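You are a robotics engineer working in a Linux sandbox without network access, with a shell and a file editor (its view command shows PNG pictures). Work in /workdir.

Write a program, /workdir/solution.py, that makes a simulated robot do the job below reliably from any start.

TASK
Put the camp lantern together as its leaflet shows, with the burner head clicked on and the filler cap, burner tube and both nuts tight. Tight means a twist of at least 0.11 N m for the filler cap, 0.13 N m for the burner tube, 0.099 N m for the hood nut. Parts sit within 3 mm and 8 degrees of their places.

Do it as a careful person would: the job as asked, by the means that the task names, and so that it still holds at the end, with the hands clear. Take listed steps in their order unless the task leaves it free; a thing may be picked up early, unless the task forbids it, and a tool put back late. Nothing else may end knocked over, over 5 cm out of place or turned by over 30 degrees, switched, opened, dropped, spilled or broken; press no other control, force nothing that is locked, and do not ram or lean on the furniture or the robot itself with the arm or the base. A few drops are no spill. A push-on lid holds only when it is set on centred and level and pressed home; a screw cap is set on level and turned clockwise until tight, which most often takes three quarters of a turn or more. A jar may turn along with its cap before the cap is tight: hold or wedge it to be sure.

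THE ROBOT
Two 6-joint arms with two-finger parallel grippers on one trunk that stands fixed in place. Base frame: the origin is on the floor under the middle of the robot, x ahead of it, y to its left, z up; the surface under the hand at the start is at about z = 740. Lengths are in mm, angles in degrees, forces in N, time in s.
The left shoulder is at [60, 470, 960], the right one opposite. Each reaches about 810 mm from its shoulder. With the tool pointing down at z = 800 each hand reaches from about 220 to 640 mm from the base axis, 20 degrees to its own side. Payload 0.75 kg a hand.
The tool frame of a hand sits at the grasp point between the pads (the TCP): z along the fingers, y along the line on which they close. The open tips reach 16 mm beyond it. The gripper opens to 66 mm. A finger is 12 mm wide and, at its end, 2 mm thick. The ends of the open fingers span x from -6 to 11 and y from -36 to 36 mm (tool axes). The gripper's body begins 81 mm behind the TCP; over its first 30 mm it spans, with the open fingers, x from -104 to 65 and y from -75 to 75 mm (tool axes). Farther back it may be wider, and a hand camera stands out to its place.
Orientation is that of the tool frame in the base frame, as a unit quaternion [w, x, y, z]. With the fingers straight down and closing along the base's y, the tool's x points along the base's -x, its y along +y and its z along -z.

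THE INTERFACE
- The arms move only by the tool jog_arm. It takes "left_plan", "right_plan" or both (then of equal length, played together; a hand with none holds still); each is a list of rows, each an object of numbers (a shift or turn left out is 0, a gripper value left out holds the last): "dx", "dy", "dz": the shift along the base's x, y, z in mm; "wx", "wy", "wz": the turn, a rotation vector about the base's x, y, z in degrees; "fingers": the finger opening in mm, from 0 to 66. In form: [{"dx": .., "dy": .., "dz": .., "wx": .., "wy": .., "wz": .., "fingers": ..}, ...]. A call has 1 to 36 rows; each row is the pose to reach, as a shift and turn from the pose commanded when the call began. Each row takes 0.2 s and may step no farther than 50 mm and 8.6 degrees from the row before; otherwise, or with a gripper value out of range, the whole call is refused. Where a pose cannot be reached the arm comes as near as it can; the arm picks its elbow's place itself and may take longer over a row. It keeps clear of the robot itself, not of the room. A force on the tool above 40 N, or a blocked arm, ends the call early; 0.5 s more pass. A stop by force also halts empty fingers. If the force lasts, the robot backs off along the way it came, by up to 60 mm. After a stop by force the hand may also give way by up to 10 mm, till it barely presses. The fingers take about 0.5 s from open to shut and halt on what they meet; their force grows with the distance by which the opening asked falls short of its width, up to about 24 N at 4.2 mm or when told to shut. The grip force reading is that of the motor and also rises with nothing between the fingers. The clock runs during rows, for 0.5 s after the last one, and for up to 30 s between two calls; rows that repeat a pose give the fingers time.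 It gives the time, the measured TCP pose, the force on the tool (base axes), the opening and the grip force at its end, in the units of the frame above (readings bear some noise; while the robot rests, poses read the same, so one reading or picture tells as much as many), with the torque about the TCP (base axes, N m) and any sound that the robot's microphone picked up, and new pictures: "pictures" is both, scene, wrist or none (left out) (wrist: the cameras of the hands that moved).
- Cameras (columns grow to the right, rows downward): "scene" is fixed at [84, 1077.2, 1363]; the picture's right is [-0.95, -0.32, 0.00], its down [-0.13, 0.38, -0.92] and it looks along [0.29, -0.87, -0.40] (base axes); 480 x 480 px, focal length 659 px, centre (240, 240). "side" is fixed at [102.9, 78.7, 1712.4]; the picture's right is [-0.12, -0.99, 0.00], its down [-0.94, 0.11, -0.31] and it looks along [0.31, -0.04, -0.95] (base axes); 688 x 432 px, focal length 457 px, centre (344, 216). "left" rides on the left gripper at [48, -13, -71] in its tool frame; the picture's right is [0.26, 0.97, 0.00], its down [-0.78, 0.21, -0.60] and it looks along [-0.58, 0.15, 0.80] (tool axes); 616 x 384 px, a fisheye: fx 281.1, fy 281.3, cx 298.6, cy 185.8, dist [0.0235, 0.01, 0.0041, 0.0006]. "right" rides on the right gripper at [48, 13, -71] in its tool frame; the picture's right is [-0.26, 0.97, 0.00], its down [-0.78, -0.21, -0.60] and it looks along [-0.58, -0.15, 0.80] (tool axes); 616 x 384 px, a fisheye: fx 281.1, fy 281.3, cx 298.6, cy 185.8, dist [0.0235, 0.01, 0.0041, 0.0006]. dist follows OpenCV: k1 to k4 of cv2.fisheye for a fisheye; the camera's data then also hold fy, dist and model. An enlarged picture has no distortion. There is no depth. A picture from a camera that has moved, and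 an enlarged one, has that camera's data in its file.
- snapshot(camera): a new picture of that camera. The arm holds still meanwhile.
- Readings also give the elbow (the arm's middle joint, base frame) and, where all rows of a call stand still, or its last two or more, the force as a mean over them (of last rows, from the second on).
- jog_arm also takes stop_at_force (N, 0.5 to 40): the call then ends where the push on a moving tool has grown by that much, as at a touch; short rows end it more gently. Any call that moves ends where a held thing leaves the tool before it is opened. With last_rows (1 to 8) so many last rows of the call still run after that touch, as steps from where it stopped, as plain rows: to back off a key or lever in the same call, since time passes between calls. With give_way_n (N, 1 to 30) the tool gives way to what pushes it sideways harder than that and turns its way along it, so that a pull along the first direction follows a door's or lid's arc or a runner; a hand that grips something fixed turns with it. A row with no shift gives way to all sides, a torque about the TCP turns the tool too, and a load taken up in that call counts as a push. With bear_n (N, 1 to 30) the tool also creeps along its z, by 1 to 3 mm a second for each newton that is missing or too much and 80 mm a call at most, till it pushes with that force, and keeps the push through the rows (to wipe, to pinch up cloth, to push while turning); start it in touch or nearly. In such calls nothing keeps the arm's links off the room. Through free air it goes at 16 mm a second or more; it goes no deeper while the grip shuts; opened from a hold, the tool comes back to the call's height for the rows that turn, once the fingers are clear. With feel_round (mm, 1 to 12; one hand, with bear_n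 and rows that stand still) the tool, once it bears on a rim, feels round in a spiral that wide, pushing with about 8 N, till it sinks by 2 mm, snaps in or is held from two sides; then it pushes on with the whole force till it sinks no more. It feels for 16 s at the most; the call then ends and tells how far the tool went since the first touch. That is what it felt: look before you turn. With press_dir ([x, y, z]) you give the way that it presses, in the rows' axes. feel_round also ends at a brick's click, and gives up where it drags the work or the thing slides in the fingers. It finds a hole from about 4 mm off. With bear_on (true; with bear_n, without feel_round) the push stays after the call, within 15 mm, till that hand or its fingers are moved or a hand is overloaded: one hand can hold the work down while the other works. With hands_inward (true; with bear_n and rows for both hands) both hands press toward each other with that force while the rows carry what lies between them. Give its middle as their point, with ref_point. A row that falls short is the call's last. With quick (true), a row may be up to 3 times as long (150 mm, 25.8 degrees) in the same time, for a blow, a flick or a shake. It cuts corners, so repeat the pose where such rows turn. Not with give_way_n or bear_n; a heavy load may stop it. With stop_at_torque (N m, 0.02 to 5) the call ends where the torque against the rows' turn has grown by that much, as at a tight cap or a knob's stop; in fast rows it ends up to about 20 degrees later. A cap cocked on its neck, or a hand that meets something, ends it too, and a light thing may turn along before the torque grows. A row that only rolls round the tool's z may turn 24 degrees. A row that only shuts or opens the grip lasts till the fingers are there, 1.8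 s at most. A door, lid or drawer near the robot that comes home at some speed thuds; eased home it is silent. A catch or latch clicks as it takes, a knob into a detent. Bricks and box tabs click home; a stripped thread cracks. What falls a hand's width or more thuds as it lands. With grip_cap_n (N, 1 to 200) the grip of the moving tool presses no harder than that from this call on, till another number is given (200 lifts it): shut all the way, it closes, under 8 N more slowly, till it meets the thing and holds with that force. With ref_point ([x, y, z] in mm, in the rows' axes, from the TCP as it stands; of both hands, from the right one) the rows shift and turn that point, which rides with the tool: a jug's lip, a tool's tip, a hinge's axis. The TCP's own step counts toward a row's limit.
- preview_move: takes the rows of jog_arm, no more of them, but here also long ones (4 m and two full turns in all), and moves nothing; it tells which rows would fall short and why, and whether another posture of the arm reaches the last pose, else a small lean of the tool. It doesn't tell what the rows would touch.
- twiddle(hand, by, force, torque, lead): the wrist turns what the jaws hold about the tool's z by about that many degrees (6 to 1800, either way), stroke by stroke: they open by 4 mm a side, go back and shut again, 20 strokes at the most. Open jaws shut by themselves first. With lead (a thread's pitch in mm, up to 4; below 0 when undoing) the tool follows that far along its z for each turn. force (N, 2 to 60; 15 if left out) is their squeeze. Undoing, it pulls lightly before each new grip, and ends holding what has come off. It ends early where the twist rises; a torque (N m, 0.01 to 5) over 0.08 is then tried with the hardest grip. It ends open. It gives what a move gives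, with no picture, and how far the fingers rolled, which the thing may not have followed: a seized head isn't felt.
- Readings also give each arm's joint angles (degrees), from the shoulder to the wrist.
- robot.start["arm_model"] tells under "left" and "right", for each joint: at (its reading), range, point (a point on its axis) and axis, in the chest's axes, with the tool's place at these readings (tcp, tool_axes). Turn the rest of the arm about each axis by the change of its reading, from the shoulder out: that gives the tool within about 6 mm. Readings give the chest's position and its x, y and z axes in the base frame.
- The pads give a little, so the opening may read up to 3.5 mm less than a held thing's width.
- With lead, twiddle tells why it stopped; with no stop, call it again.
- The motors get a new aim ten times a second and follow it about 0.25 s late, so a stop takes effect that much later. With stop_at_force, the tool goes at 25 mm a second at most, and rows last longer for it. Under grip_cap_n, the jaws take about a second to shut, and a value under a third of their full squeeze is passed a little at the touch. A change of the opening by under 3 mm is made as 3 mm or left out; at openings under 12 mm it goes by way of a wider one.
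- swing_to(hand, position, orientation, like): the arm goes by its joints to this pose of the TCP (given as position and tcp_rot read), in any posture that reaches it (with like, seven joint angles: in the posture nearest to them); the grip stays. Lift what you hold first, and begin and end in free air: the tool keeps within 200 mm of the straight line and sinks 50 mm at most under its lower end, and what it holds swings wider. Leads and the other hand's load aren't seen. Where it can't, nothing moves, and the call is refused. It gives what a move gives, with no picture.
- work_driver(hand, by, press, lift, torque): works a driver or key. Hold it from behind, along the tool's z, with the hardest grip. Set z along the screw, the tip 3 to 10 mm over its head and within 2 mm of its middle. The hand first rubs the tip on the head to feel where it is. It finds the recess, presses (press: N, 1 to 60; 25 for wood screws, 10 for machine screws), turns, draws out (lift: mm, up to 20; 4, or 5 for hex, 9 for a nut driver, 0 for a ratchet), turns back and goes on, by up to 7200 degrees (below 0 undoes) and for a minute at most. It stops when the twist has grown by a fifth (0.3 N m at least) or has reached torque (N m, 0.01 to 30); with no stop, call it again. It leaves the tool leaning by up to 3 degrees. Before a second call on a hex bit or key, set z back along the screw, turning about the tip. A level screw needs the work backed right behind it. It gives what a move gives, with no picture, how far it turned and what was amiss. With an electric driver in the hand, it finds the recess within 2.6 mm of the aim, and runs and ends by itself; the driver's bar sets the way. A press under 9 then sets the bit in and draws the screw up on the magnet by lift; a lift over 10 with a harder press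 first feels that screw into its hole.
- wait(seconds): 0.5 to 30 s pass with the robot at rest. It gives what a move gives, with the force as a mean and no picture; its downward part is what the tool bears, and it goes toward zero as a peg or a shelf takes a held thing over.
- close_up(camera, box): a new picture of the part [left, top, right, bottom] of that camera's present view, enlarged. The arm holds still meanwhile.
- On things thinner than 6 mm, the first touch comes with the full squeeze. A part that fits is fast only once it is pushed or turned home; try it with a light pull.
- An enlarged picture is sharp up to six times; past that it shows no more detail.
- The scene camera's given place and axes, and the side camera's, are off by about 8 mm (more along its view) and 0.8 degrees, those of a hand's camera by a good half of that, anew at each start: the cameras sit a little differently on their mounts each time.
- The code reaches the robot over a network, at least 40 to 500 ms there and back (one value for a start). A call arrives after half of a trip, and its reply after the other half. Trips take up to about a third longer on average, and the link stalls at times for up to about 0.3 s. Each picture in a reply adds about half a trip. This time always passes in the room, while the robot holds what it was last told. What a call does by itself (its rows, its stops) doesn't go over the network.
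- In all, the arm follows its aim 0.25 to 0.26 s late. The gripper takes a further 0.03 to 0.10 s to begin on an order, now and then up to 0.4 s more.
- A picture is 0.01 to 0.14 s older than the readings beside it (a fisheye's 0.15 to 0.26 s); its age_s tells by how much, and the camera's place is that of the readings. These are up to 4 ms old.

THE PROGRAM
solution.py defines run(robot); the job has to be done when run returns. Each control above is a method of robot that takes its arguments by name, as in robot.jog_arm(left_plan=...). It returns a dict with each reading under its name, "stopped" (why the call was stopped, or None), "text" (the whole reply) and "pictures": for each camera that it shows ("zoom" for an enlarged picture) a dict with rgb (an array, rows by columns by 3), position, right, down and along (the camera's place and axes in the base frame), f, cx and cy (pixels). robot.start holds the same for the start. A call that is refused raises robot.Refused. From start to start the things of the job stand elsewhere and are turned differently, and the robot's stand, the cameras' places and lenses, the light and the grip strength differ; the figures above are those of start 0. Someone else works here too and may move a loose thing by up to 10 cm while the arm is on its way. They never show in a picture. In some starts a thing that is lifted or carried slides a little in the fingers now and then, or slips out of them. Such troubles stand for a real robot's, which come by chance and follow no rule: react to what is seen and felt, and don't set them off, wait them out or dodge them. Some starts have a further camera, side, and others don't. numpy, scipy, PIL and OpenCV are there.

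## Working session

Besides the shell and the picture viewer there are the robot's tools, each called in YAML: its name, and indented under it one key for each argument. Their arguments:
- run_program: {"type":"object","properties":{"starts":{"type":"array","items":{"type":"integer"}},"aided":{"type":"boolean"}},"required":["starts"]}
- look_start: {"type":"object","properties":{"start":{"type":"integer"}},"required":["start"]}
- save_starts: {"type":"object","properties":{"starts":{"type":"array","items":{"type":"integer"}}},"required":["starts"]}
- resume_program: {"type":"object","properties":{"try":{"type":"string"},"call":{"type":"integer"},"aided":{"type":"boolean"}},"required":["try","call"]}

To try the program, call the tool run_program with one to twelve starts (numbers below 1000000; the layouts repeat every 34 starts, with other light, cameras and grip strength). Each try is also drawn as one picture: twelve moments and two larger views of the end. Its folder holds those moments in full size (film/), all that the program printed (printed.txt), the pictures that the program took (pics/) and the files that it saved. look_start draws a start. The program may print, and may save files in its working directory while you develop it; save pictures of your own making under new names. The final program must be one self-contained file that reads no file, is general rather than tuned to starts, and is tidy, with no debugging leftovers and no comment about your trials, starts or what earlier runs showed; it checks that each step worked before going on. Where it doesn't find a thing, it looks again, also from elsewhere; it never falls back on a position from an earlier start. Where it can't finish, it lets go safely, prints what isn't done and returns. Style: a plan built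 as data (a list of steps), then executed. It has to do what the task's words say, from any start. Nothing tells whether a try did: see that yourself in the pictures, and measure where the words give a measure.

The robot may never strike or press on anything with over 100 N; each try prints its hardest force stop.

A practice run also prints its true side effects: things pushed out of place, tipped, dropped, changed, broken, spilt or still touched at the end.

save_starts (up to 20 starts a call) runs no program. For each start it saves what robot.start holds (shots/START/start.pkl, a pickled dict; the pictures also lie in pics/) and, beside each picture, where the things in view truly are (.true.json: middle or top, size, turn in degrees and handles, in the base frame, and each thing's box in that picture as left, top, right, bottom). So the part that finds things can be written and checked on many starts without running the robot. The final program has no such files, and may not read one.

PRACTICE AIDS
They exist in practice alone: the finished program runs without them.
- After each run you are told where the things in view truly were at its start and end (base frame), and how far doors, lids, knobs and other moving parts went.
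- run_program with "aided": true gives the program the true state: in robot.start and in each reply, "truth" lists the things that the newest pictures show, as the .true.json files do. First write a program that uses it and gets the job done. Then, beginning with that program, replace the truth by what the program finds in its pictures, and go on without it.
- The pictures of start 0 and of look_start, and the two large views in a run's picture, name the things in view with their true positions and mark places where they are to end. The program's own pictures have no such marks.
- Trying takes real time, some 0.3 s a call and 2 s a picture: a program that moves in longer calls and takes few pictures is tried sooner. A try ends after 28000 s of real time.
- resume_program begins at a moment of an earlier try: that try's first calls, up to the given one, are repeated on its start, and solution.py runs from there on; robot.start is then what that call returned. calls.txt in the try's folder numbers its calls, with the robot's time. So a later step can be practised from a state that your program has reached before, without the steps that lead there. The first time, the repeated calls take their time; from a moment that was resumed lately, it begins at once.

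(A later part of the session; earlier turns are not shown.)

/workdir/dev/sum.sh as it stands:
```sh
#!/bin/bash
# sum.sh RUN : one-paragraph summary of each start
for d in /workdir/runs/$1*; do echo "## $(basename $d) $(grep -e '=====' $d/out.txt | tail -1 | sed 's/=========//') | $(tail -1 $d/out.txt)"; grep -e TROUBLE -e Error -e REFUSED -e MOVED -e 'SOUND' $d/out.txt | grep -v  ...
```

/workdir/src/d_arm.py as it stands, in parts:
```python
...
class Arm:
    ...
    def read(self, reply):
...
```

run_program:
  starts: [138,139,140,141,142,143,144,145,146,147,148,149]

```text
start 138: the program ran to its end; ended at 2549 s after 1685 calls; force stops 0; side effects: none; picture: runs/041_start138/film.png
truly, at the start (base frame, mm): pump plunger middle [499.0, 300.0, 770.0], turned -79.0 degrees; slotted collar middle [699.0, 298.0, 754.0], turned -90.0 degrees; lantern frame middle [419.0, -30.0, 782.0], turned -108.0 degrees; hard mantle middle [656.0, 146.0, 754.0], turned -84.0 degrees; glass globe middle [440.0, -189.0, 774.0], turned -115.0 degrees; lantern hood middle [564.0, -106.0, 748.0], turned -74.0 degrees; filler cap middle [510.0, 243.0, 774.0], turned -79.0 degrees; burner tube middle [520.0, 186.0, 781.0], turned -79.0 degrees; burner head middle [595.0, 200.0, 774.0], turned -79.0 degrees; hood nut middle [574.0, 314.0, 777.0], turned -79.0 degrees; hood nut middle [584.0, 257.0, 777.0], turned -79.0 degrees; lantern tank middle [573.0, 50.0, 789.0], turned -90.0 degrees; drilled parts block middle [547.0, 250.0, 757.0], turned -79.0 degrees; friction plate middle [510.0, -388.0, 754.0], turned -76.0 degrees
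truly, at the end (base frame, mm): pump plunger middle [318.0, 88.0, 786.0], turned -158.0 degrees; slotted collar middle [299.0, 52.0, 806.0], turned -10.0 degrees; lantern frame middle [299.0, 53.0, 862.0], turned -121.0 degrees; hard mantle middle [299.0, 52.0, 867.0], turned -163.0 degrees; glass globe middle [299.0, 52.0, 857.0], turned -87.0 degrees; lantern hood middle [299.0, 53.0, 899.0], turned -121.0 degrees; filler cap middle [279.0, 16.0, 800.0], turned -164.0 degrees; burner tube middle [299.0, 52.0, 842.0], turned -180.0 degrees; burner head middle [299.0, 52.0, 857.0], turned -171.0 degrees; hood nut middle [318.0, 84.0, 904.0], turned 163.0 degrees; hood nut middle [280.0, 21.0, 904.0], turned 129.0 degrees; friction plate middle [510.0, -388.0, 754.0], turned -76.0 degrees; long plate rest middle [510.0, -460.0, 746.0], turned -90.0 degrees; friction plate middle [510.0, -532.0, 754.0], turned -90.0 degrees; drilled parts block middle [545.0, 251.0, 757.0], turned -79.0 degrees; lantern tank middle [293.0, 56.0, 789.0], turned -119.0 degrees

start 139: the program ran to its end; ended at 2361 s after 1583 calls; force stops 0; side effects: none; picture: runs/041_start139/film.png
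truly, at the start (base frame, mm): pump plunger middle [438.0, 267.0, 770.0], turned -60.0 degrees; slotted collar middle [688.0, 239.0, 754.0], turned -102.0 degrees; lantern frame middle [475.0, -75.0, 782.0], turned -93.0 degrees; hard mantle middle [693.0, 127.0, 754.0], turned -94.0 degrees; glass globe middle [513.0, -224.0, 774.0], turned -97.0 degrees; lantern hood middle [659.0, -143.0, 748.0], turned -78.0 degrees; filler cap middle [467.0, 217.0, 774.0], turned -60.0 degrees; burner tube middle [496.0, 167.0, 781.0], turned -60.0 degrees; burner head middle [562.0, 206.0, 774.0], turned -60.0 degrees; hood nut middle [503.0, 306.0, 777.0], turned -60.0 degrees; hood nut middle [533.0, 256.0, 777.0], turned -60.0 degrees; lantern tank middle [573.0, 50.0, 789.0], turned -90.0 degrees; drilled parts block middle [500.0, 236.0, 757.0], turned -60.0 degrees; friction plate middle [510.0, -388.0, 754.0], turned -76.0 degrees
truly, at the end (base frame, mm): pump plunger middle [310.0, 105.0, 786.0], turned -123.0 degrees; slotted collar middle [295.0, 69.0, 806.0], turned -25.0 degrees; lantern frame middle [295.0, 69.0, 862.0], turned -114.0 degrees; hard mantle middle [295.0, 68.0, 867.0], turned 173.0 degrees; glass globe middle [295.0, 68.0, 857.0], turned -61.0 degrees; lantern hood middle [295.0, 69.0, 899.0], turned -114.0 degrees; filler cap middle [279.0, 31.0, 800.0], turned -127.0 degrees; burner tube middle [295.0, 68.0, 842.0], turned -147.0 degrees; burner head middle [295.0, 68.0, 857.0], turned -143.0 degrees; hood nut middle [310.0, 102.0, 904.0], turned -176.0 degrees; hood nut middle [280.0, 35.0, 904.0], turned 166.0 degrees; friction plate middle [510.0, -388.0, 754.0], turned -76.0 degrees; long plate rest middle [510.0, -460.0, 746.0],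 turned -90.0 degrees; drilled parts block middle [500.0, 237.0, 757.0], turned -60.0 degrees; friction plate middle [510.0, -532.0, 754.0], turned -90.0 degrees; lantern tank middle [289.0, 71.0, 789.0], turned -113.0 degrees

start 140: the program ran to its end; ended at 1309 s after 631 calls; force stops 0; side effects: none; picture: runs/041_start140/film.png
truly, at the start (base frame, mm): pump plunger middle [468.0, 253.0, 770.0], turned -87.0 degrees; slotted collar middle [647.0, 252.0, 754.0], turned -99.0 degrees; lantern frame middle [376.0, -31.0, 782.0], turned -89.0 degrees; hard mantle middle [639.0, 89.0, 754.0], turned -65.0 degrees; glass globe middle [470.0, -167.0, 774.0], turned -124.0 degrees; lantern hood middle [600.0, -214.0, 748.0], turned -108.0 degrees; filler cap middle [471.0, 195.0, 774.0], turned -87.0 degrees; burner tube middle [475.0, 137.0, 781.0], turned -87.0 degrees; burner head middle [550.0, 142.0, 774.0], turned -87.0 degrees; hood nut middle [543.0, 257.0, 777.0], turned -87.0 degrees; hood nut middle [547.0, 199.0, 777.0], turned -87.0 degrees; lantern tank middle [523.0, 0.0, 789.0], turned -90.0 degrees; drilled parts block middle [509.0, 197.0, 757.0], turned -87.0 degrees
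truly, at the end (base frame, mm): pump plunger middle [301.0, 114.0, 786.0], turned -152.0 degrees; slotted collar middle [545.0, 163.0, 788.0], turned -106.0 degrees; lantern frame middle [334.0, -112.0, 782.0], turned -112.0 degrees; hard mantle middle [639.0, 89.0, 754.0], turned -65.0 degrees; glass globe middle [470.0, -167.0, 774.0], turned -124.0 degrees; lantern hood middle [600.0, -214.0, 748.0], turned -108.0 degrees; filler cap middle [270.0, 39.0, 800.0], turned -159.0 degrees; burner tube middle [474.0, 137.0, 781.0], turned -86.0 degrees; burner head middle [550.0, 142.0, 774.0], turned -86.0 degrees; hood nut middle [543.0, 258.0, 777.0], turned -86.0 degrees; hood nut middle [546.0, 200.0, 777.0], turned -86.0 degrees; friction plate middle [460.0, -438.0, 754.0], turned -76.0 degrees; long plate rest middle [460.0, -510.0, 746.0], turned -90.0 degrees; friction plate middle [460.0, -582.0, 754.0], turned -90.0 degrees; lantern tank middle [279.0, 79.0, 789.0], turned -112.0 degrees; drilled parts block middle [509.0, 197.0, 757.0], turned -86.0 degrees
put on the collar: stopped in row 15 (left hand): the held thing left the tool; the commanded pose is now the measured one
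put on the collar: the collar is not where it was
put on the collar: the collar is not where it was
put on the collar: no hand can take the collar to its seat
put on the collar: no hand can take the collar to its seat
put on the collar: the collar is not where it was
Not done: put on the collar; put on the frame; screw on the burner tube; click on the burner head; put on the mantle; put on the globe; put on the hood; run down the first nut; screw on the second nut; tighten the first nut; tighten the second nut; take the hands away

start 141: the program ran to its end; ended at 2964 s after 1881 calls; force stops 0; side effects: none; picture: runs/041_start141/film.png
truly, at the start (base frame, mm): pump plunger middle [299.0, 173.0, 770.0], turned -75.0 degrees; slotted collar middle [536.0, 216.0, 754.0], turned -100.0 degrees; lantern frame middle [354.0, -77.0, 782.0], turned -65.0 degrees; hard mantle middle [527.0, 123.0, 754.0], turned -97.0 degrees; glass globe middle [487.0, -188.0, 774.0], turned -115.0 degrees; lantern hood middle [612.0, -207.0, 748.0], turned -109.0 degrees; filler cap middle [315.0, 117.0, 774.0], turned -75.0 degrees; burner tube middle [330.0, 61.0, 781.0], turned -75.0 degrees; burner head middle [403.0, 80.0, 774.0], turned -75.0 degrees; hood nut middle [373.0, 192.0, 777.0], turned -75.0 degrees; hood nut middle [388.0, 136.0, 777.0], turned -75.0 degrees; drilled parts block middle [351.0, 127.0, 757.0], turned -75.0 degrees; lantern tank middle [523.0, 0.0, 789.0], turned -90.0 degrees; friction plate middle [460.0, -438.0, 754.0], turned -76.0 degrees
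truly, at the end (base frame, mm): pump plunger middle [583.0, 250.0, 786.0], turned -166.0 degrees; slotted collar middle [543.0, 241.0, 806.0], turned 133.0 degrees; lantern frame middle [543.0, 241.0, 862.0], turned -167.0 degrees; hard mantle middle [543.0, 241.0, 867.0], turned 154.0 degrees; glass globe middle [542.0, 241.0, 857.0], turned -142.0 degrees; lantern hood middle [543.0, 241.0, 899.0], turned -167.0 degrees; filler cap middle [503.0, 232.0, 800.0], turned 179.0 degrees; burner tube middle [543.0, 241.0, 842.0], turned 161.0 degrees; burner head middle [543.0, 241.0, 857.0], turned 122.0 degrees; hood nut middle [579.0, 249.0, 904.0], turned 125.0 degrees; hood nut middle [507.0, 233.0, 904.0], turned 96.0 degrees; friction plate middle [460.0, -438.0, 754.0], turned -76.0 degrees; long plate rest middle [460.0, -510.0, 746.0], turned -90.0 degrees; drilled parts block middle [351.0, 126.0, 757.0], turned -75.0 degrees; friction plate middle [460.0, -582.0, 754.0], turned -90.0 degrees; lantern tank middle [542.0, 247.0, 789.0], turned -168.0 degrees
click on the burner head: the head is not where it was
screw on the second nut: the nut 2 does not sit in its place
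screw on the second nut: the fingers closed to 0 mm on the nut 2
screw on the second nut: the fingers closed to 0 mm on the nut 2

start 142: the program ran to its end; ended at 2601 s after 1794 calls; force stops 0; side effects: none; picture: runs/041_start142/film.png
truly, at the start (base frame, mm): pump plunger middle [312.0, 221.0, 770.0], turned -95.0 degrees; slotted collar middle [587.0, 315.0, 754.0], turned -120.0 degrees; lantern frame middle [443.0, -105.0, 782.0], turned -88.0 degrees; hard mantle middle [579.0, 192.0, 754.0], turned -129.0 degrees; glass globe middle [451.0, -211.0, 774.0], turned -91.0 degrees; lantern hood middle [593.0, -134.0, 748.0], turned -65.0 degrees; filler cap middle [307.0, 163.0, 774.0], turned -95.0 degrees; burner tube middle [303.0, 106.0, 781.0], turned -95.0 degrees; burner head middle [378.0, 99.0, 774.0], turned -95.0 degrees; hood nut middle [388.0, 215.0, 777.0], turned -95.0 degrees; hood nut middle [383.0, 157.0, 777.0], turned -95.0 degrees; drilled parts block middle [345.0, 160.0, 757.0], turned -95.0 degrees; lantern tank middle [523.0, 50.0, 789.0], turned -90.0 degrees; friction plate middle [460.0, -388.0, 754.0], turned -76.0 degrees; lantern leaflet middle [800.0, 132.0, 873.0], turned -88.0 degrees
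truly, at the end (base frame, mm): pump plunger middle [291.0, 38.0, 786.0], turned -131.0 degrees; slotted collar middle [287.0, -2.0, 806.0], turned -178.0 degrees; lantern frame middle [287.0, -2.0, 862.0], turned -97.0 degrees; hard mantle middle [287.0, -3.0, 867.0], turned 165.0 degrees; glass globe middle [288.0, -2.0, 857.0], turned -45.0 degrees; lantern hood middle [288.0, -2.0, 899.0], turned -97.0 degrees; filler cap middle [282.0, -43.0, 800.0], turned -142.0 degrees; burner tube middle [287.0, -2.0, 842.0], turned -160.0 degrees; burner head middle [287.0, -2.0, 857.0], turned -147.0 degrees; hood nut middle [292.0, 34.0, 904.0], turned -179.0 degrees; hood nut middle [283.0, -39.0, 904.0], turned 168.0 degrees; friction plate middle [460.0, -388.0, 754.0], turned -76.0 degrees; long plate rest middle [460.0, -460.0, 746.0], turned -90.0 degrees; friction plate middle [460.0, -532.0, 754.0], turned -90.0 degrees; drilled parts block middle [345.0, 160.0, 757.0], turned -95.0 degrees; friction plate middle [605.0, -388.0, 754.0], turned -62.0 degrees
put in the pump plunger: the plunger does not sit in its place

start 143: the program ran to its end; ended at 2603 s after 1645 calls; force stops 0; side effects: none; picture: runs/041_start143/film.png
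truly, at the start (base frame, mm): pump plunger middle [449.0, 227.0, 770.0], turned -75.0 degrees; slotted collar middle [638.0, 187.0, 754.0], turned -109.0 degrees; lantern frame middle [470.0, -151.0, 782.0], turned -96.0 degrees; hard mantle middle [619.0, 40.0, 754.0], turned -70.0 degrees; glass globe middle [522.0, -295.0, 774.0], turned -100.0 degrees; lantern hood middle [612.0, -182.0, 748.0], turned -88.0 degrees; filler cap middle [464.0, 171.0, 774.0], turned -75.0 degrees; burner tube middle [479.0, 115.0, 781.0], turned -75.0 degrees; burner head middle [552.0, 134.0, 774.0], turned -75.0 degrees; hood nut middle [523.0, 246.0, 777.0], turned -75.0 degrees; hood nut middle [538.0, 190.0, 777.0], turned -75.0 degrees; drilled parts block middle [501.0, 180.0, 757.0], turned -75.0 degrees; lantern tank middle [523.0, 0.0, 789.0], turned -90.0 degrees
truly, at the end (base frame, mm): pump plunger middle [326.0, 90.0, 786.0], turned -136.0 degrees; slotted collar middle [308.0, 54.0, 806.0], turned -16.0 degrees; lantern frame middle [308.0, 54.0, 862.0], turned -117.0 degrees; hard mantle middle [309.0, 54.0, 867.0], turned 12.0 degrees; glass globe middle [308.0, 54.0, 857.0], turned -61.0 degrees; lantern hood middle [308.0, 54.0, 899.0], turned -117.0 degrees; filler cap middle [289.0, 17.0, 800.0], turned -154.0 degrees; burner tube middle [308.0, 54.0, 842.0], turned -173.0 degrees; burner head middle [308.0, 54.0, 857.0], turned -156.0 degrees; hood nut middle [325.0, 87.0, 904.0], turned 177.0 degrees; hood nut middle [291.0, 21.0, 904.0], turned 145.0 degrees; friction plate middle [460.0, -438.0, 754.0], turned -76.0 degrees; long plate rest middle [460.0, -510.0, 746.0], turned -90.0 degrees; friction plate middle [460.0, -582.0, 754.0], turned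 -90.0 degrees; drilled parts block middle [499.0, 181.0, 757.0], turned -74.0 degrees; lantern tank middle [302.0, 57.0, 789.0], turned -117.0 degrees
put on the globe: no hand can take the globe to its seat

start 144: the program ran to its end; ended at 2407 s after 1591 calls; force stops 0; side effects: none; picture: runs/041_start144/film.png
truly, at the start (base frame, mm): pump plunger middle [402.0, 301.0, 770.0], turned -106.0 degrees; slotted collar middle [687.0, 277.0, 754.0], turned -65.0 degrees; lantern frame middle [364.0, -49.0, 782.0], turned -106.0 degrees; hard mantle middle [543.0, 140.0, 754.0], turned -64.0 degrees; glass globe middle [502.0, -97.0, 774.0], turned -59.0 degrees; lantern hood middle [615.0, -130.0, 748.0], turned -102.0 degrees; filler cap middle [385.0, 246.0, 774.0], turned -106.0 degrees; burner tube middle [369.0, 190.0, 781.0], turned -106.0 degrees; burner head middle [442.0, 169.0, 774.0], turned -106.0 degrees; hood nut middle [475.0, 280.0, 777.0], turned -106.0 degrees; hood nut middle [458.0, 224.0, 777.0], turned -106.0 degrees; drilled parts block middle [422.0, 235.0, 757.0], turned -106.0 degrees; lantern tank middle [523.0, 50.0, 789.0], turned -90.0 degrees
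truly, at the end (base frame, mm): pump plunger middle [311.0, 94.0, 786.0], turned -160.0 degrees; slotted collar middle [297.0, 56.0, 806.0], turned 22.0 degrees; lantern frame middle [296.0, 56.0, 862.0], turned -113.0 degrees; hard mantle middle [297.0, 56.0, 867.0], turned -147.0 degrees; glass globe middle [297.0, 56.0, 857.0], turned -38.0 degrees; lantern hood middle [297.0, 57.0, 899.0], turned -112.0 degrees; filler cap middle [281.0, 18.0, 800.0], turned -180.0 degrees; burner tube middle [296.0, 56.0, 842.0], turned 175.0 degrees; burner head middle [296.0, 56.0, 857.0], turned 179.0 degrees; hood nut middle [311.0, 90.0, 904.0], turned 148.0 degrees; hood nut middle [282.0, 22.0, 904.0], turned 124.0 degrees; friction plate middle [460.0, -388.0, 754.0], turned -76.0 degrees; drilled parts block middle [422.0, 236.0, 757.0], turned -106.0 degrees; long plate rest middle [460.0, -460.0, 746.0], turned -90.0 degrees; friction plate middle [460.0, -532.0, 754.0], turned -90.0 degrees; lantern tank middle [290.0, 59.0, 789.0], turned -112.0 degrees
put on the globe: the globe is not where it was

start 145: the program ran to its end; ended at 2851 s after 1738 calls; force stops 0; side effects: none; picture: runs/041_start145/film.png
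truly, at the start (base frame, mm): pump plunger middle [387.0, 280.0, 770.0], turned -91.0 degrees; slotted collar middle [563.0, 283.0, 754.0], turned -79.0 degrees; lantern frame middle [466.0, -99.0, 782.0], turned -88.0 degrees; hard mantle middle [572.0, 169.0, 754.0], turned -120.0 degrees; glass globe middle [462.0, -221.0, 774.0], turned -80.0 degrees; lantern hood middle [634.0, -163.0, 748.0], turned -85.0 degrees; filler cap middle [387.0, 222.0, 774.0], turned -91.0 degrees; burner tube middle [386.0, 164.0, 781.0], turned -91.0 degrees; burner head middle [462.0, 163.0, 774.0], turned -91.0 degrees; hood nut middle [463.0, 279.0, 777.0], turned -91.0 degrees; hood nut middle [463.0, 221.0, 777.0], turned -91.0 degrees; drilled parts block middle [425.0, 222.0, 757.0], turned -91.0 degrees; lantern tank middle [523.0, 50.0, 789.0], turned -90.0 degrees; friction plate middle [460.0, -388.0, 754.0], turned -76.0 degrees
truly, at the end (base frame, mm): pump plunger middle [328.0, 95.0, 786.0], turned -167.0 degrees; slotted collar middle [309.0, 58.0, 806.0], turned -161.0 degrees; lantern frame middle [310.0, 59.0, 862.0], turned -118.0 degrees; hard mantle middle [310.0, 59.0, 867.0], turned -29.0 degrees; glass globe middle [310.0, 58.0, 857.0], turned -40.0 degrees; lantern hood middle [309.0, 59.0, 899.0], turned -118.0 degrees; filler cap middle [291.0, 22.0, 800.0], turned -174.0 degrees; burner tube middle [310.0, 59.0, 842.0], turned 178.0 degrees; burner head middle [310.0, 59.0, 857.0], turned -168.0 degrees; hood nut middle [327.0, 91.0, 904.0], turned 151.0 degrees; hood nut middle [292.0, 26.0, 904.0], turned 135.0 degrees; friction plate middle [460.0, -388.0, 754.0], turned -76.0 degrees; drilled parts block middle [425.0, 221.0, 757.0],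 turned -91.0 degrees; long plate rest middle [460.0, -460.0, 746.0], turned -90.0 degrees; friction plate middle [460.0, -532.0, 754.0], turned -90.0 degrees; lantern tank middle [304.0, 62.0, 789.0], turned -117.0 degrees
put on the globe: the globe does not go down
put on the globe: the globe does not go in
put on the hood: the hood does not go down

start 146: the program ran to its end; ended at 2737 s after 1652 calls; force stops 0; side effects: none; picture: runs/041_start146/film.png
truly, at the start (base frame, mm): pump plunger middle [411.0, 269.0, 770.0], turned -58.0 degrees; slotted collar middle [707.0, 288.0, 754.0], turned -82.0 degrees; lantern frame middle [503.0, -103.0, 782.0], turned -112.0 degrees; hard mantle middle [678.0, 219.0, 754.0], turned -101.0 degrees; glass globe middle [508.0, -213.0, 774.0], turned -101.0 degrees; lantern hood middle [653.0, -164.0, 748.0], turned -80.0 degrees; filler cap middle [442.0, 220.0, 774.0], turned -58.0 degrees; burner tube middle [473.0, 171.0, 781.0], turned -58.0 degrees; burner head middle [537.0, 212.0, 774.0], turned -58.0 degrees; hood nut middle [476.0, 310.0, 777.0], turned -58.0 degrees; hood nut middle [507.0, 261.0, 777.0], turned -58.0 degrees; drilled parts block middle [474.0, 240.0, 757.0], turned -58.0 degrees; lantern tank middle [573.0, 50.0, 789.0], turned -90.0 degrees; friction plate middle [510.0, -388.0, 754.0], turned -76.0 degrees
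truly, at the end (base frame, mm): pump plunger middle [317.0, 89.0, 786.0], turned -126.0 degrees; slotted collar middle [300.0, 52.0, 806.0], turned -19.0 degrees; lantern frame middle [300.0, 52.0, 862.0], turned -118.0 degrees; hard mantle middle [300.0, 53.0, 867.0], turned 165.0 degrees; glass globe middle [299.0, 52.0, 857.0], turned -72.0 degrees; lantern hood middle [300.0, 52.0, 899.0], turned -118.0 degrees; filler cap middle [283.0, 15.0, 800.0], turned -145.0 degrees; burner tube middle [300.0, 52.0, 842.0], turned -145.0 degrees; burner head middle [300.0, 52.0, 857.0], turned -147.0 degrees; hood nut middle [318.0, 85.0, 904.0], turned -176.0 degrees; hood nut middle [283.0, 20.0, 904.0], turned 159.0 degrees; friction plate middle [510.0, -388.0, 754.0], turned -76.0 degrees; drilled parts block middle [472.0, 242.0, 757.0], turned -58.0 degrees; long plate rest middle [510.0, -460.0, 746.0], turned -90.0 degrees; friction plate middle [510.0, -532.0, 754.0], turned -90.0 degrees; lantern tank middle [294.0, 55.0, 789.0], turned -115.0 degrees
put on the hood: the hood has moved
screw on the second nut: cannot see the nut 2 in its place

start 147: the program ran to its end; ended at 2712 s after 1618 calls; force stops 0; side effects: none; picture: runs/041_start147/film.png
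truly, at the start (base frame, mm): pump plunger middle [430.0, 296.0, 770.0], turned -110.0 degrees; slotted collar middle [659.0, 289.0, 754.0], turned -88.0 degrees; lantern frame middle [502.0, -90.0, 782.0], turned -67.0 degrees; hard mantle middle [578.0, 224.0, 754.0], turned -86.0 degrees; glass globe middle [504.0, -222.0, 774.0], turned -103.0 degrees; lantern hood middle [632.0, -134.0, 748.0], turned -103.0 degrees; filler cap middle [410.0, 242.0, 774.0], turned -110.0 degrees; burner tube middle [390.0, 187.0, 781.0], turned -110.0 degrees; burner head middle [462.0, 161.0, 774.0], turned -110.0 degrees; hood nut middle [501.0, 270.0, 777.0], turned -110.0 degrees; hood nut middle [482.0, 216.0, 777.0], turned -110.0 degrees; drilled parts block middle [446.0, 229.0, 757.0], turned -110.0 degrees; lantern tank middle [573.0, 50.0, 789.0], turned -90.0 degrees; friction plate middle [510.0, -388.0, 754.0], turned -76.0 degrees
truly, at the end (base frame, mm): pump plunger middle [335.0, 59.0, 786.0], turned 172.0 degrees; slotted collar middle [316.0, 22.0, 806.0], turned -166.0 degrees; lantern frame middle [317.0, 23.0, 862.0], turned -119.0 degrees; hard mantle middle [317.0, 23.0, 867.0], turned 167.0 degrees; glass globe middle [317.0, 23.0, 857.0], turned -74.0 degrees; lantern hood middle [316.0, 23.0, 899.0], turned -119.0 degrees; filler cap middle [297.0, -13.0, 800.0], turned 176.0 degrees; burner tube middle [316.0, 23.0, 842.0], turned 156.0 degrees; burner head middle [316.0, 23.0, 857.0], turned 173.0 degrees; hood nut middle [334.0, 55.0, 904.0], turned 139.0 degrees; hood nut middle [299.0, -10.0, 904.0], turned 117.0 degrees; drilled parts block middle [446.0, 228.0, 757.0], turned -111.0 degrees; friction plate middle [510.0, -388.0,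 754.0], turned -76.0 degrees; long plate rest middle [510.0, -460.0, 746.0], turned -90.0 degrees; friction plate middle [510.0, -532.0, 754.0], turned -90.0 degrees; lantern tank middle [311.0, 26.0, 789.0], turned -118.0 degrees
put on the globe: stopped in row 7 (right hand): the held thing left the tool; the commanded pose is now the measured one

start 148: the program ran to its end; ended at 2539 s after 1659 calls; force stops 0; side effects: none; picture: runs/041_start148/film.png
truly, at the start (base frame, mm): pump plunger middle [505.0, 297.0, 770.0], turned -97.0 degrees; slotted collar middle [674.0, 284.0, 754.0], turned -74.0 degrees; lantern frame middle [547.0, -97.0, 782.0], turned -83.0 degrees; hard mantle middle [690.0, 108.0, 754.0], turned -75.0 degrees; glass globe middle [443.0, -176.0, 774.0], turned -71.0 degrees; lantern hood middle [682.0, -143.0, 748.0], turned -88.0 degrees; filler cap middle [497.0, 239.0, 774.0], turned -97.0 degrees; burner tube middle [490.0, 182.0, 781.0], turned -97.0 degrees; burner head middle [565.0, 172.0, 774.0], turned -97.0 degrees; hood nut middle [580.0, 287.0, 777.0], turned -97.0 degrees; hood nut middle [573.0, 229.0, 777.0], turned -97.0 degrees; lantern tank middle [573.0, 50.0, 789.0], turned -90.0 degrees; drilled parts block middle [535.0, 234.0, 757.0], turned -97.0 degrees; friction plate middle [510.0, -388.0, 754.0], turned -76.0 degrees
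truly, at the end (base frame, mm): pump plunger middle [325.0, 73.0, 786.0], turned -165.0 degrees; slotted collar middle [314.0, 34.0, 806.0], turned 21.0 degrees; lantern frame middle [315.0, 34.0, 862.0], turned -105.0 degrees; hard mantle middle [315.0, 34.0, 867.0], turned -167.0 degrees; glass globe middle [314.0, 33.0, 857.0], turned -37.0 degrees; lantern hood middle [315.0, 34.0, 899.0], turned -105.0 degrees; filler cap middle [304.0, -5.0, 800.0], turned 177.0 degrees; burner tube middle [314.0, 34.0, 842.0], turned 171.0 degrees; burner head middle [314.0, 34.0, 857.0], turned 174.0 degrees; hood nut middle [324.0, 69.0, 904.0], turned 168.0 degrees; hood nut middle [305.0, -2.0, 904.0], turned 132.0 degrees; friction plate middle [510.0, -388.0, 754.0], turned -76.0 degrees; long plate rest middle [510.0, -460.0, 746.0], turned -90.0 degrees; friction plate middle [510.0, -532.0, 754.0], turned -90.0 degrees; drilled parts block middle [536.0, 234.0, 757.0], turned -98.0 degrees; lantern tank middle [308.0, 36.0, 789.0], turned -105.0 degrees
put on the frame: stopped in row 15 (right hand): the held thing left the tool; the commanded pose is now the measured one
put on the mantle: the mantle is not where it was
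put on the hood: out of reach

start 149: the program ran to its end; ended at 2440 s after 1601 calls; force stops 0; side effects: none; picture: runs/041_start149/film.png
truly, at the start (base frame, mm): pump plunger middle [420.0, 289.0, 770.0], turned -81.0 degrees; slotted collar middle [594.0, 286.0, 754.0], turned -90.0 degrees; lantern frame middle [460.0, -84.0, 782.0], turned -88.0 degrees; hard mantle middle [689.0, 156.0, 754.0], turned -101.0 degrees; glass globe middle [495.0, -209.0, 774.0], turned -101.0 degrees; lantern hood middle [622.0, -153.0, 748.0], turned -136.0 degrees; filler cap middle [429.0, 232.0, 774.0], turned -81.0 degrees; burner tube middle [438.0, 175.0, 781.0], turned -81.0 degrees; burner head middle [513.0, 187.0, 774.0], turned -81.0 degrees; hood nut middle [495.0, 301.0, 777.0], turned -81.0 degrees; hood nut middle [504.0, 244.0, 777.0], turned -81.0 degrees; drilled parts block middle [467.0, 238.0, 757.0], turned -81.0 degrees; lantern tank middle [573.0, 50.0, 789.0], turned -90.0 degrees
truly, at the end (base frame, mm): pump plunger middle [334.0, 102.0, 786.0], turned -156.0 degrees; slotted collar middle [317.0, 65.0, 806.0], turned -156.0 degrees; lantern frame middle [316.0, 66.0, 862.0], turned -116.0 degrees; hard mantle middle [317.0, 65.0, 867.0], turned 175.0 degrees; glass globe middle [316.0, 65.0, 857.0], turned -56.0 degrees; lantern hood middle [316.0, 65.0, 899.0], turned -117.0 degrees; filler cap middle [297.0, 29.0, 800.0], turned -161.0 degrees; burner tube middle [316.0, 66.0, 842.0], turned -171.0 degrees; burner head middle [316.0, 65.0, 857.0], turned -169.0 degrees; hood nut middle [333.0, 99.0, 904.0], turned 155.0 degrees; hood nut middle [300.0, 33.0, 904.0], turned 137.0 degrees; drilled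 parts block middle [467.0, 238.0, 757.0], turned -81.0 degrees; friction plate middle [510.0, -388.0, 754.0], turned -76.0 degrees; long plate rest middle [510.0, -460.0, 746.0], turned -90.0 degrees; friction plate middle [510.0, -532.0, 754.0], turned -90.0 degrees; lantern tank middle [310.0, 69.0, 789.0], turned -117.0 degrees
put on the globe: the globe is not where it was
```

```bash
cd /workdir; cp solution.py dev/sol_041.py.txt; dev/sum.sh 041 170 9
```

```text
## 041_start138 [1684 2543s]  take the hands away | [1685 2549s] END
## 041_start139 [1582 2355s]  take the hands away | [1583 2361s] END
## 041_start140 [630 1304s]  take the hands away | [631 1309s] END
98 MOVED frame right lean 0 [335. -115.] tilt 0
374 Trouble('stopped in row 15 (left hand): the held thing left the tool') | send < follow < fly < travel < set_on 
487 Lost('the collar is not where it was') | see_again < reach_for < take < _take2 < move < bring_near < fetch 
508 Lost('the collar is not where it was') | see_again < reach_for < take < _take2 < move < bring_near < fetch 
535 Lost('no hand can take the collar to its seat') | bring_near < fetch 
611 Lost('no hand can take the collar to its seat') | bring_near < fetch 
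## 041_start141 [1880 2959s]  take the hands away | [1881 2964s] END
94 MOVED collar left lean 0 [400. 285.] tilt 0
878 Lost('the head is not where it was') | see_again < reach_for < take < _take2 < fetch 
1026 MOVED globe right lean 0 [270. -55.] tilt 0
1110 MOVED hood right lean 20 [285. -75.] tilt 0
1685 Trouble('the nut 2 does not sit in its place') | check 
1736 Trouble('the fingers closed to 0 mm on the nut 2') | close_on < regrip < screw 
1768 Trouble('the fingers closed to 0 mm on the nut 2') | close_on < regrip < screw 
## 041_start142 [1793 2596s]  take the hands away | [1794 2601s] END
86 MOVED frame right lean 0 [315. -180.] tilt 0
372 Trouble('the plunger does not sit in its place') | check 
## 041_start143 [1644 2598s]  take the hands away | [1645 2603s] END
882 Lost('no hand can take the globe to its seat') | bring_near < fetch 
## 041_start144 [1590 2402s]  take the hands away | [1591 2407s] END
859 Lost('the globe is not where it was') | see_again < reach_for < take < _take2 < fetch 
## 041_start145 [1737 2845s]  take the hands away | [1738 2851s] END
925 Trouble('the globe does not go down') | set_on 
985 Trouble('the globe does not go in') | set_on 
1105 Trouble('the hood does not go down') | set_on 
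## 041_start146 [1651 2732s]  take the hands away | [1652 2737s] END
954 Trouble('the hood has moved') | reach_for < take < _take2 < fetch 
1532 Trouble('cannot see the nut 2 in its place') | check 
## 041_start147 [1617 2707s]  take the hands away | [1618 2712s] END
917 Trouble('stopped in row 7 (right hand): the held thing left the tool') | send < follow < fly < travel < set_on 
## 041_start148 [1658 2534s]  take the hands away | [1659 2539s] END
389 Trouble('stopped in row 15 (right hand): the held thing left the tool') | send < follow < fly < travel < set_on 
869 Lost('the mantle is not where it was') | see_again < reach_for < take < _take2 < fetch 
1002 Trouble('out of reach') | send < steer < alight < reach_for < take < _take2 < fetch 
## 041_start149 [1600 2435s]  take the hands away | [1601 2440s] END
889 Lost('the globe is not where it was') | see_again < reach_for < take < _take2 < fetch 
```

```bash
cd /workdir; cat dev/tw.py; python3 dev/tw.py 041 5 | cut -c1-150 | head -70
```

```text
import sys,re,glob
# tw.py RUN [n] : last twists of each screwing, with the tank's yaw change
N=int(sys.argv[2]) if len(sys.argv)>2 else 12
for d in sorted(glob.glob(f'/workdir/runs/{sys.argv[1]}*')):
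    for sec in open(d+'/out.txt').read().split('=========')[1:]:
        t=re.findall(r'turned (-?\d+) twist (\S+) lag (\S+) Fz (\S+) tips \[ *\S+ +\S+ +([-\d.]+)',sec)
        if not t or (len(sys.argv)>3 and sys.argv[3] not in sec.split('\n')[0]): continue
        y=re.findall(r'look tank share.*?\] (\S+) step',sec)
        print(d[-3:],sec.split('\n')[0][-6:],t[-1][0],' '.join('%d'%round(100*float(x[1])) for x in t[-N:]),'| z',t[-1][4],'yaw',y[1] if len(y)>1 else '',y[-2],y[-1])Traceback (most recent call last):
  File "/workdir/dev/tw.py", line 9, in <module>
    print(d[-3:],sec.split('\n')[0][-6:],t[-1][0],' '.join('%d'%round(100*float(x[1])) for x in t[-N:]),'| z',t[-1][4],'yaw',y[1] if len(y)>1 else '',y[-2],y[-1])
                                                                                                                                                      ~^^^^
IndexError: list index out of range
```

```bash
cd /workdir; cat > dev/tw2.py <<'EOF'
import sys,re,glob
# tw2.py RUN : per start: turned degrees and last twists of each screwing
for d in sorted(glob.glob(f'/workdir/runs/{sys.argv[1]}*')):
    o=[]
    for sec in open(d+'/out.txt').read().split('=========')[1:]:
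        t=re.findall(r'turned (-?\d+) twist (\S+)',sec)
        if t and 'run down' not in sec.split('\n')[0]: o.append(sec.split('\n')[0][-5:].strip()+' '+t[-1][0]+':'+','.join('%d'%round(100*float(x[1])) for x in t[-3:]))
    print(d[-3:],' | '.join(o))
EOF
python3 dev/tw2.py 041; sed -n '/put on the collar/,$p' runs/041_start140/out.txt | grep -v -e '   to ' -e offsets | awk '{ if ($0 ~ /look/ && $0 ~ /share 0.[0-3]/) next; print}' | cut -c1-150 | sed 's/  */ /g' | head -70
```

```text
138 r cap 1072:17,19,27 | tube 1508:6,19,27 | d nut 2259:17,18,24 | t nut 2236:11,19,17 | d nut 2189:22,24,17
139 r cap 1082:15,20,20 | tube 1496:15,15,31 | d nut 2218:15,18,19 | t nut 2221:10,17,20 | d nut 2184:27,31,27
140 r cap 1094:13,17,22
141 r cap 1094:12,15,24 | tube 1508:14,22,23 | d nut 1388:21,20,21 | t nut 2124:24,25,19 | d nut 2172:19,27,26
142 r cap 1072:18,21,23 | tube 1533:19,7,23 | d nut 2247:16,19,20 | t nut 2249:17,15,20 | d nut 2202:14,14,23
143 r cap 1089:19,20,25 | tube 1491:19,25,29 | d nut 2245:9,17,15 | t nut 2206:22,15,17 | d nut 2172:26,25,16
144 r cap 1089:10,23,25 | tube 1486:19,25,21 | d nut 2237:18,23,22 | t nut 2227:16,22,21 | d nut 2197:17,20,21
145 r cap 1084:19,24,20 | tube 1513:14,25,22 | d nut 2218:11,18,21 | t nut 2216:19,15,15 | d nut 2184:22,21,18
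146 r cap 1084:18,22,26 | tube 1503:21,11,26 | d nut 2221:6,14,19 | t nut 2221:13,13,12 | d nut 2194:18,22,19
147 r cap 1089:12,20,24 | tube 1498:27,22,20 | d nut 2237:14,17,18 | t nut 2228:14,14,17 | d nut 2172:23,16,18
148 r cap 1084:20,24,23 | tube 1486:22,22,27 | d nut 2228:14,17,15 | t nut 2208:15,19,18 | d nut 2197:21,27,23
149 r cap 1072:21,18,25 | tube 1491:20,26,28 | d nut 2254:15,16,18 | t nut 2252:13,16,20 | d nut 2184:24,23,18
[359 656s] ========= put on the collar
[359 656s] CHECKPOINT collar
[359 656s] take collar left lean 20 at [650.06 251.08]
[360 660s] grip 66 -> 65.6 0.0
[363 666s] look collar share 0.88 n 687 at [648.33 253.96 741.65] 0.2 step [-1.76 2.93 1.65 -0.22 -0.12 0.2 ]
[366 671s] look collar share 0.91 n 785 at [648.5 254.54 739.79] 0.1 step [ 0.51 0.14 -0.21 -0.02 0.06 0.06]
[369 677s] alight [-0.5 -0. -0.3] [0. 0.2 0. ]
[370 680s] grip 0 -> 52.2 32.8
[373 683s] look held collar share 0.90 n 671 at [648.93 254.62 760.14] -0.2 step 
[373 683s] held collar [ 4.58 -0.03 17.82] [-19.77 0.22 -53.78]
[374 690s] stopped jog_arm stopped in row 15 (left hand): the held thing left the tool; the commanded pose is now the measured one
[374 690s] TROUBLE Trouble('stopped in row 15 (left hand): the held thing left the tool; the commanded pose is now the measured one') | send < follow 
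[374 690s] left collar gap 0.0 at [513.19 128.83 905.61]
[376 691s] wide left [513.2 128.83 905.51]
[377 693s] grip 10.0 -> 9.9 0.0
[378 696s] untracked aim off [0. 0.43 0.04 0.16 0.45 0.12] sag [-0.15 -1.78 -0.65 0.4 -0.06 -0.65]
[380 702s] grip 66 -> 65.9 0.1
[382 703s] wide left [389.98 119.73 979.53]
[386 708s] look collar share 0.59 n 157 at [576.45 174.09 734.16] -1.9 step [ 9.26 -2.46 -5.87 -3.93 1.18 -1.92]
[388 714s] look collar share 0.42 n 255 at [550.38 164.83 765.07] 32.8 tilt 92 step [29.56 7.36 -2.36 -1.33 1.48 32.8 ]
[393 736s] grip 66 -> 65.9 0.1
[395 737s] wide right [ 387.46 -119.51 964.88]
[399 744s] look collar share 0.40 n 146 at [734.92 -57.76 766.65] -86.7 tilt 91 step [ 13.21 -14.14 -0.66 1.42 0.6 -86.73]
[402 758s] grip 66 -> 65.9 0.1
[404 759s] wide left [460.08 120.09 961.7 ]
[408 764s] look collar share 0.41 n 426 at [563.3 175.12 743.55] 0.4 step [ 0.63 -4.93 3.55 0.18 -0.71 0.37]
[410 773s] look collar share 0.41 n 549 at [540.59 316.35 794.69] 164.3 tilt 91 step [-17.75 15.95 0.45 -2.15 -5.23 164.26]
[414 786s] look collar share 0.49 n 510 at [514.37 340.48 770.68] -0.8 tilt 90 step [20.77 17.79 3.7 0.73 -0.1 -0.81]
[417 803s] grip 66 -> 65.9 0.0
[419 804s] wide right [ 456.76 -115.36 961.36]
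[421 806s] look collar share 0.41 n 226 at [562.39 145.02 759.26] -29.0 tilt 90 step [ 27.05 30.78 -7.83 -1.02 0.64 -28.96]
[430 832s] grip 66 -> 65.9 0.0
[432 834s] wide left [318.08 38.14 968.66]
[434 836s] look collar share 0.54 n 328 at [442.96 329.37 768.29] 159.7 tilt 90 step [ 32.42 4.2 1.22 -0.87 -2.49 159.64]
[440 851s] look collar share 0.53 n 339 at [445.74 336.04 767.59] 159.8 tilt 91 step [ 62.69 35.85 0.44 -1.47 -3.5 159.74]
[443 866s] grip 66 -> 65.9 0.0
[445 867s] wide right [314.19 -36.93 965.07]
[458 902s] grip 66 -> 65.9 0.0
[460 903s] wide left [459.55 279.4 968.67]
[468 919s] look collar share 0.58 n 330 at [528.42 436.06 765.22] 179.4 tilt 90 step [ 57.02 41.21 -1.82 -0.25 12.04 178.97]
[473 938s] grip 66 -> 65.9 0.0
[475 940s] wide right [ 457.6 -277.39 965.73]
[477 942s] look collar share 0.43 n 195 at [740.21 -46.34 772.09] -57.4 tilt 91 step [ 10.2 1.96 4.9 1.41 0.14 -57.39]
[481 949s] look collar share 0.68 n 157 at [307.47 -59.66 763.59] 19.5 tilt 91 step [ 23.07 -32.52 -3.58 -0.92 0.59 19.5 ]
[481 949s] take collar right lean 90 at [306.65 -57.51]
[482 959s] grip 43.8 -> 44.2 0.0
[487 968s] TROUBLE Lost('the collar is not where it was') | see_again < reach_for < take < _take2 < move < bring_near < fetch < carry_out
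[487 968s] right None gap 44.2 at [317.07 -51.48 887.36]
[489 971s] wide right [316.46 -51.69 886.76]
[490 973s] grip 54.2 -> 54.1 0.1
[494 986s] grip 66 -> 65.9 0.1
[496 988s] wide left [457.67 118.43 965.85]
[498 990s] look collar share 0.41 n 424 at [563.3 175.17 743.4 ] 0.2 step [ 0.64 -4.81 3.4 -0.1 -0.66 0.18]
[500 998s] look collar share 0.43 n 494 at [520.26 344.7 765.05] -17.8 tilt 90 step [-19.01 17.94 -2.04 -0.16 0.41 -17.82]
[502 1006s] look collar share 0.83 n 200 at [439.26 251. 765.72] -179.4 tilt 90 step [ -62.13 3.36 -1.33 0.29 1.35 -179.42]
[502 1006s] take collar left lean 90 at [442.19 249.82]
[503 1017s] grip 66 -> 65.9 0.1
[508 1025s] TROUBLE Lost('the collar is not where it was') | see_again < reach_for < take < _take2 < move < bring_near < fetch < carry_out
[508 1025s] left None gap 65.9 at [436.98 244.06 894.54]
[510 1028s] wide left [436.57 244.46 895.03]
[511 1030s] grip 66 -> 65.9 0.0
[514 1038s] grip 66 -> 65.9 0.1
[516 1040s] wide left [321.45 39.72 977.77]
[520 1047s] look collar share 0.46 n 320 at [450.78 353.72 758.21] 171.1 tilt 92 step [ 34.56 25.88 -9.17 -2.75 -5.25 171.01]
[522 1050s] look collar share 0.48 n 350 at [792.82 -92.43 760.23] 138.6 tilt 90 step [ 29.89 -15.74 -6.78 0.2 0.73 138.59]
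[524 1054s] look collar share 0.53 n 180 at [ 754.34 -166.42 779.94] -35.0 tilt 89 step [ 10.73 -1.89 13.25 -0.62 -1.15 -34.97]
[529 1073s] grip 66 -> 65.9 0.0
[531 1074s] wide right [319.48 -39.32 964.14]
[533 1076s] look collar share 0.48 n 159 at [617.47 224. 711.41] -0.4 step [ 30.14 15.19 -28.64 -4.91 0.69 -0.45]
[535 1082s] look collar share 0.78 n 318 at [768.78 -34.07 771.93] 95.8 tilt 89 step [24.87 37.25 5.18 1.14 -0.49 95.8 ]
```

```bash
cd /workdir; cat dev/mont.py | head -20; ls runs/041_start140/v03[78]* runs/041_start140/v0408* runs/041_start140/v0481* runs/041_start140/v0502* runs/041_start140/v0535*; cd runs/041_start140; python3 ../../dev/mont.py v0376_trouble.jpg v0386*.jpg v0408*.jpg v0481*.jpg v0502*.jpg v0535*.jpg
```

```text
import sys
from PIL import Image, ImageDraw
def mont(files,out,cols=2,rot=False,scale=1.0,label=True):
    ims=[Image.open(f).convert('RGB') for f in files]
    if rot: ims=[i.rotate(180) for i in ims]
    if scale!=1: ims=[i.resize((int(i.width*scale),int(i.height*scale)),Image.LANCZOS) for i in ims]
    w=max(i.width for i in ims);h=max(i.height for i in ims)
    rows=(len(ims)+cols-1)//cols
    M=Image.new('RGB',(w*cols,h*rows))
    for k,i in enumerate(ims):
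        if label: ImageDraw.Draw(i).text((3,3),files[k].split('/')[-1],fill=(255,255,0))
        M.paste(i,((k%cols)*w,(k//cols)*h))
    M.save(out)
if __name__=='__main__':
    import argparse
    a=argparse.ArgumentParser();a.add_argument('f',nargs='+');a.add_argument('-c',type=int,default=2);a.add_argument('-r',action='store_true');a.add_argument('-s',type=float,default=1);a.add_argument('-o',default='/workdir/dev/m.png')
    a=a.parse_args(); mont(a.f,a.o,a.c,a.r,a.s)
runs/041_start140/v0373_held_collar.jpg
runs/041_start140/v0374_trouble.jpg
runs/041_start140/v0384_collar.jpg
runs/041_start140/v0386_collar.jpg
runs/041_start140/v0388_collar.jpg
runs/041_start140/v0408_collar.jpg
runs/041_start140/v0481_collar.jpg
runs/041_start140/v0502_collar.jpg
runs/041_start140/v0535_collar.jpg
runs/041_start140/v0535_trouble.jpgTraceback (most recent call last):
  File "/workdir/runs/041_start140/../../dev/mont.py", line 17, in <module>
    a=a.parse_args(); mont(a.f,a.o,a.c,a.r,a.s)
                      ~~~~^^^^^^^^^^^^^^^^^^^^^
  File "/workdir/runs/041_start140/../../dev/mont.py", line 4, in mont
    ims=[Image.open(f).convert('RGB') for f in files]
         ~~~~~~~~~~^^^
    fp = builtins.open(filename, "rb")
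FileNotFoundError: [Errno 2] No such file or directory: 'v0376_trouble.jpg'
```

View /workdir/dev/m.png

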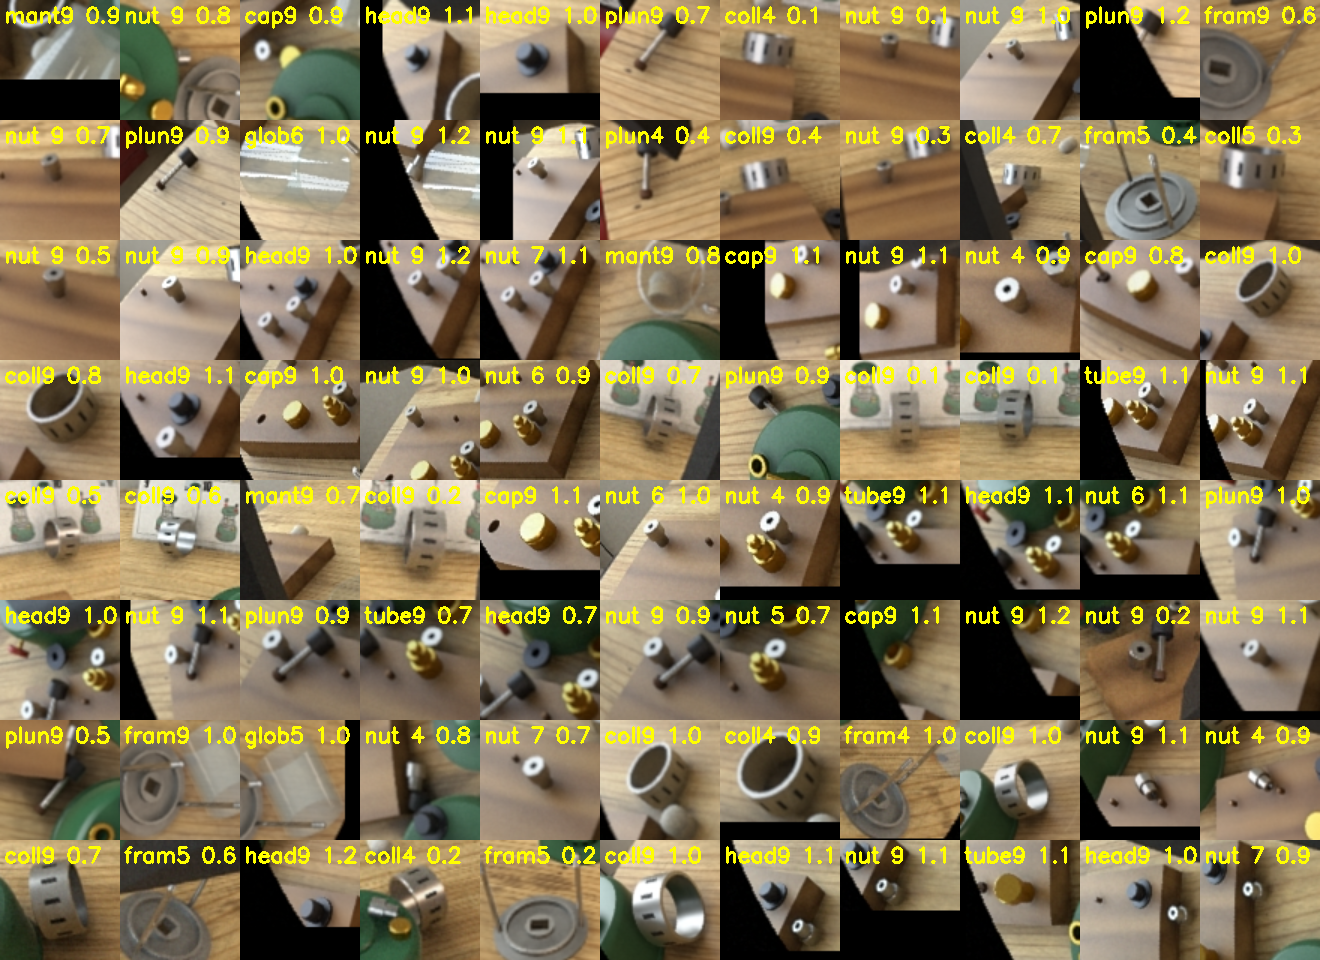

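```bash
cd /workdir/runs/041_start140; python3 ../../dev/mont.py -c 3 -s 0.6 v0374_trouble.jpg v0386*.jpg v0408*.jpg v0481*.jpg v0502*.jpg v0535_collar.jpg
```

```text
(no output)
```

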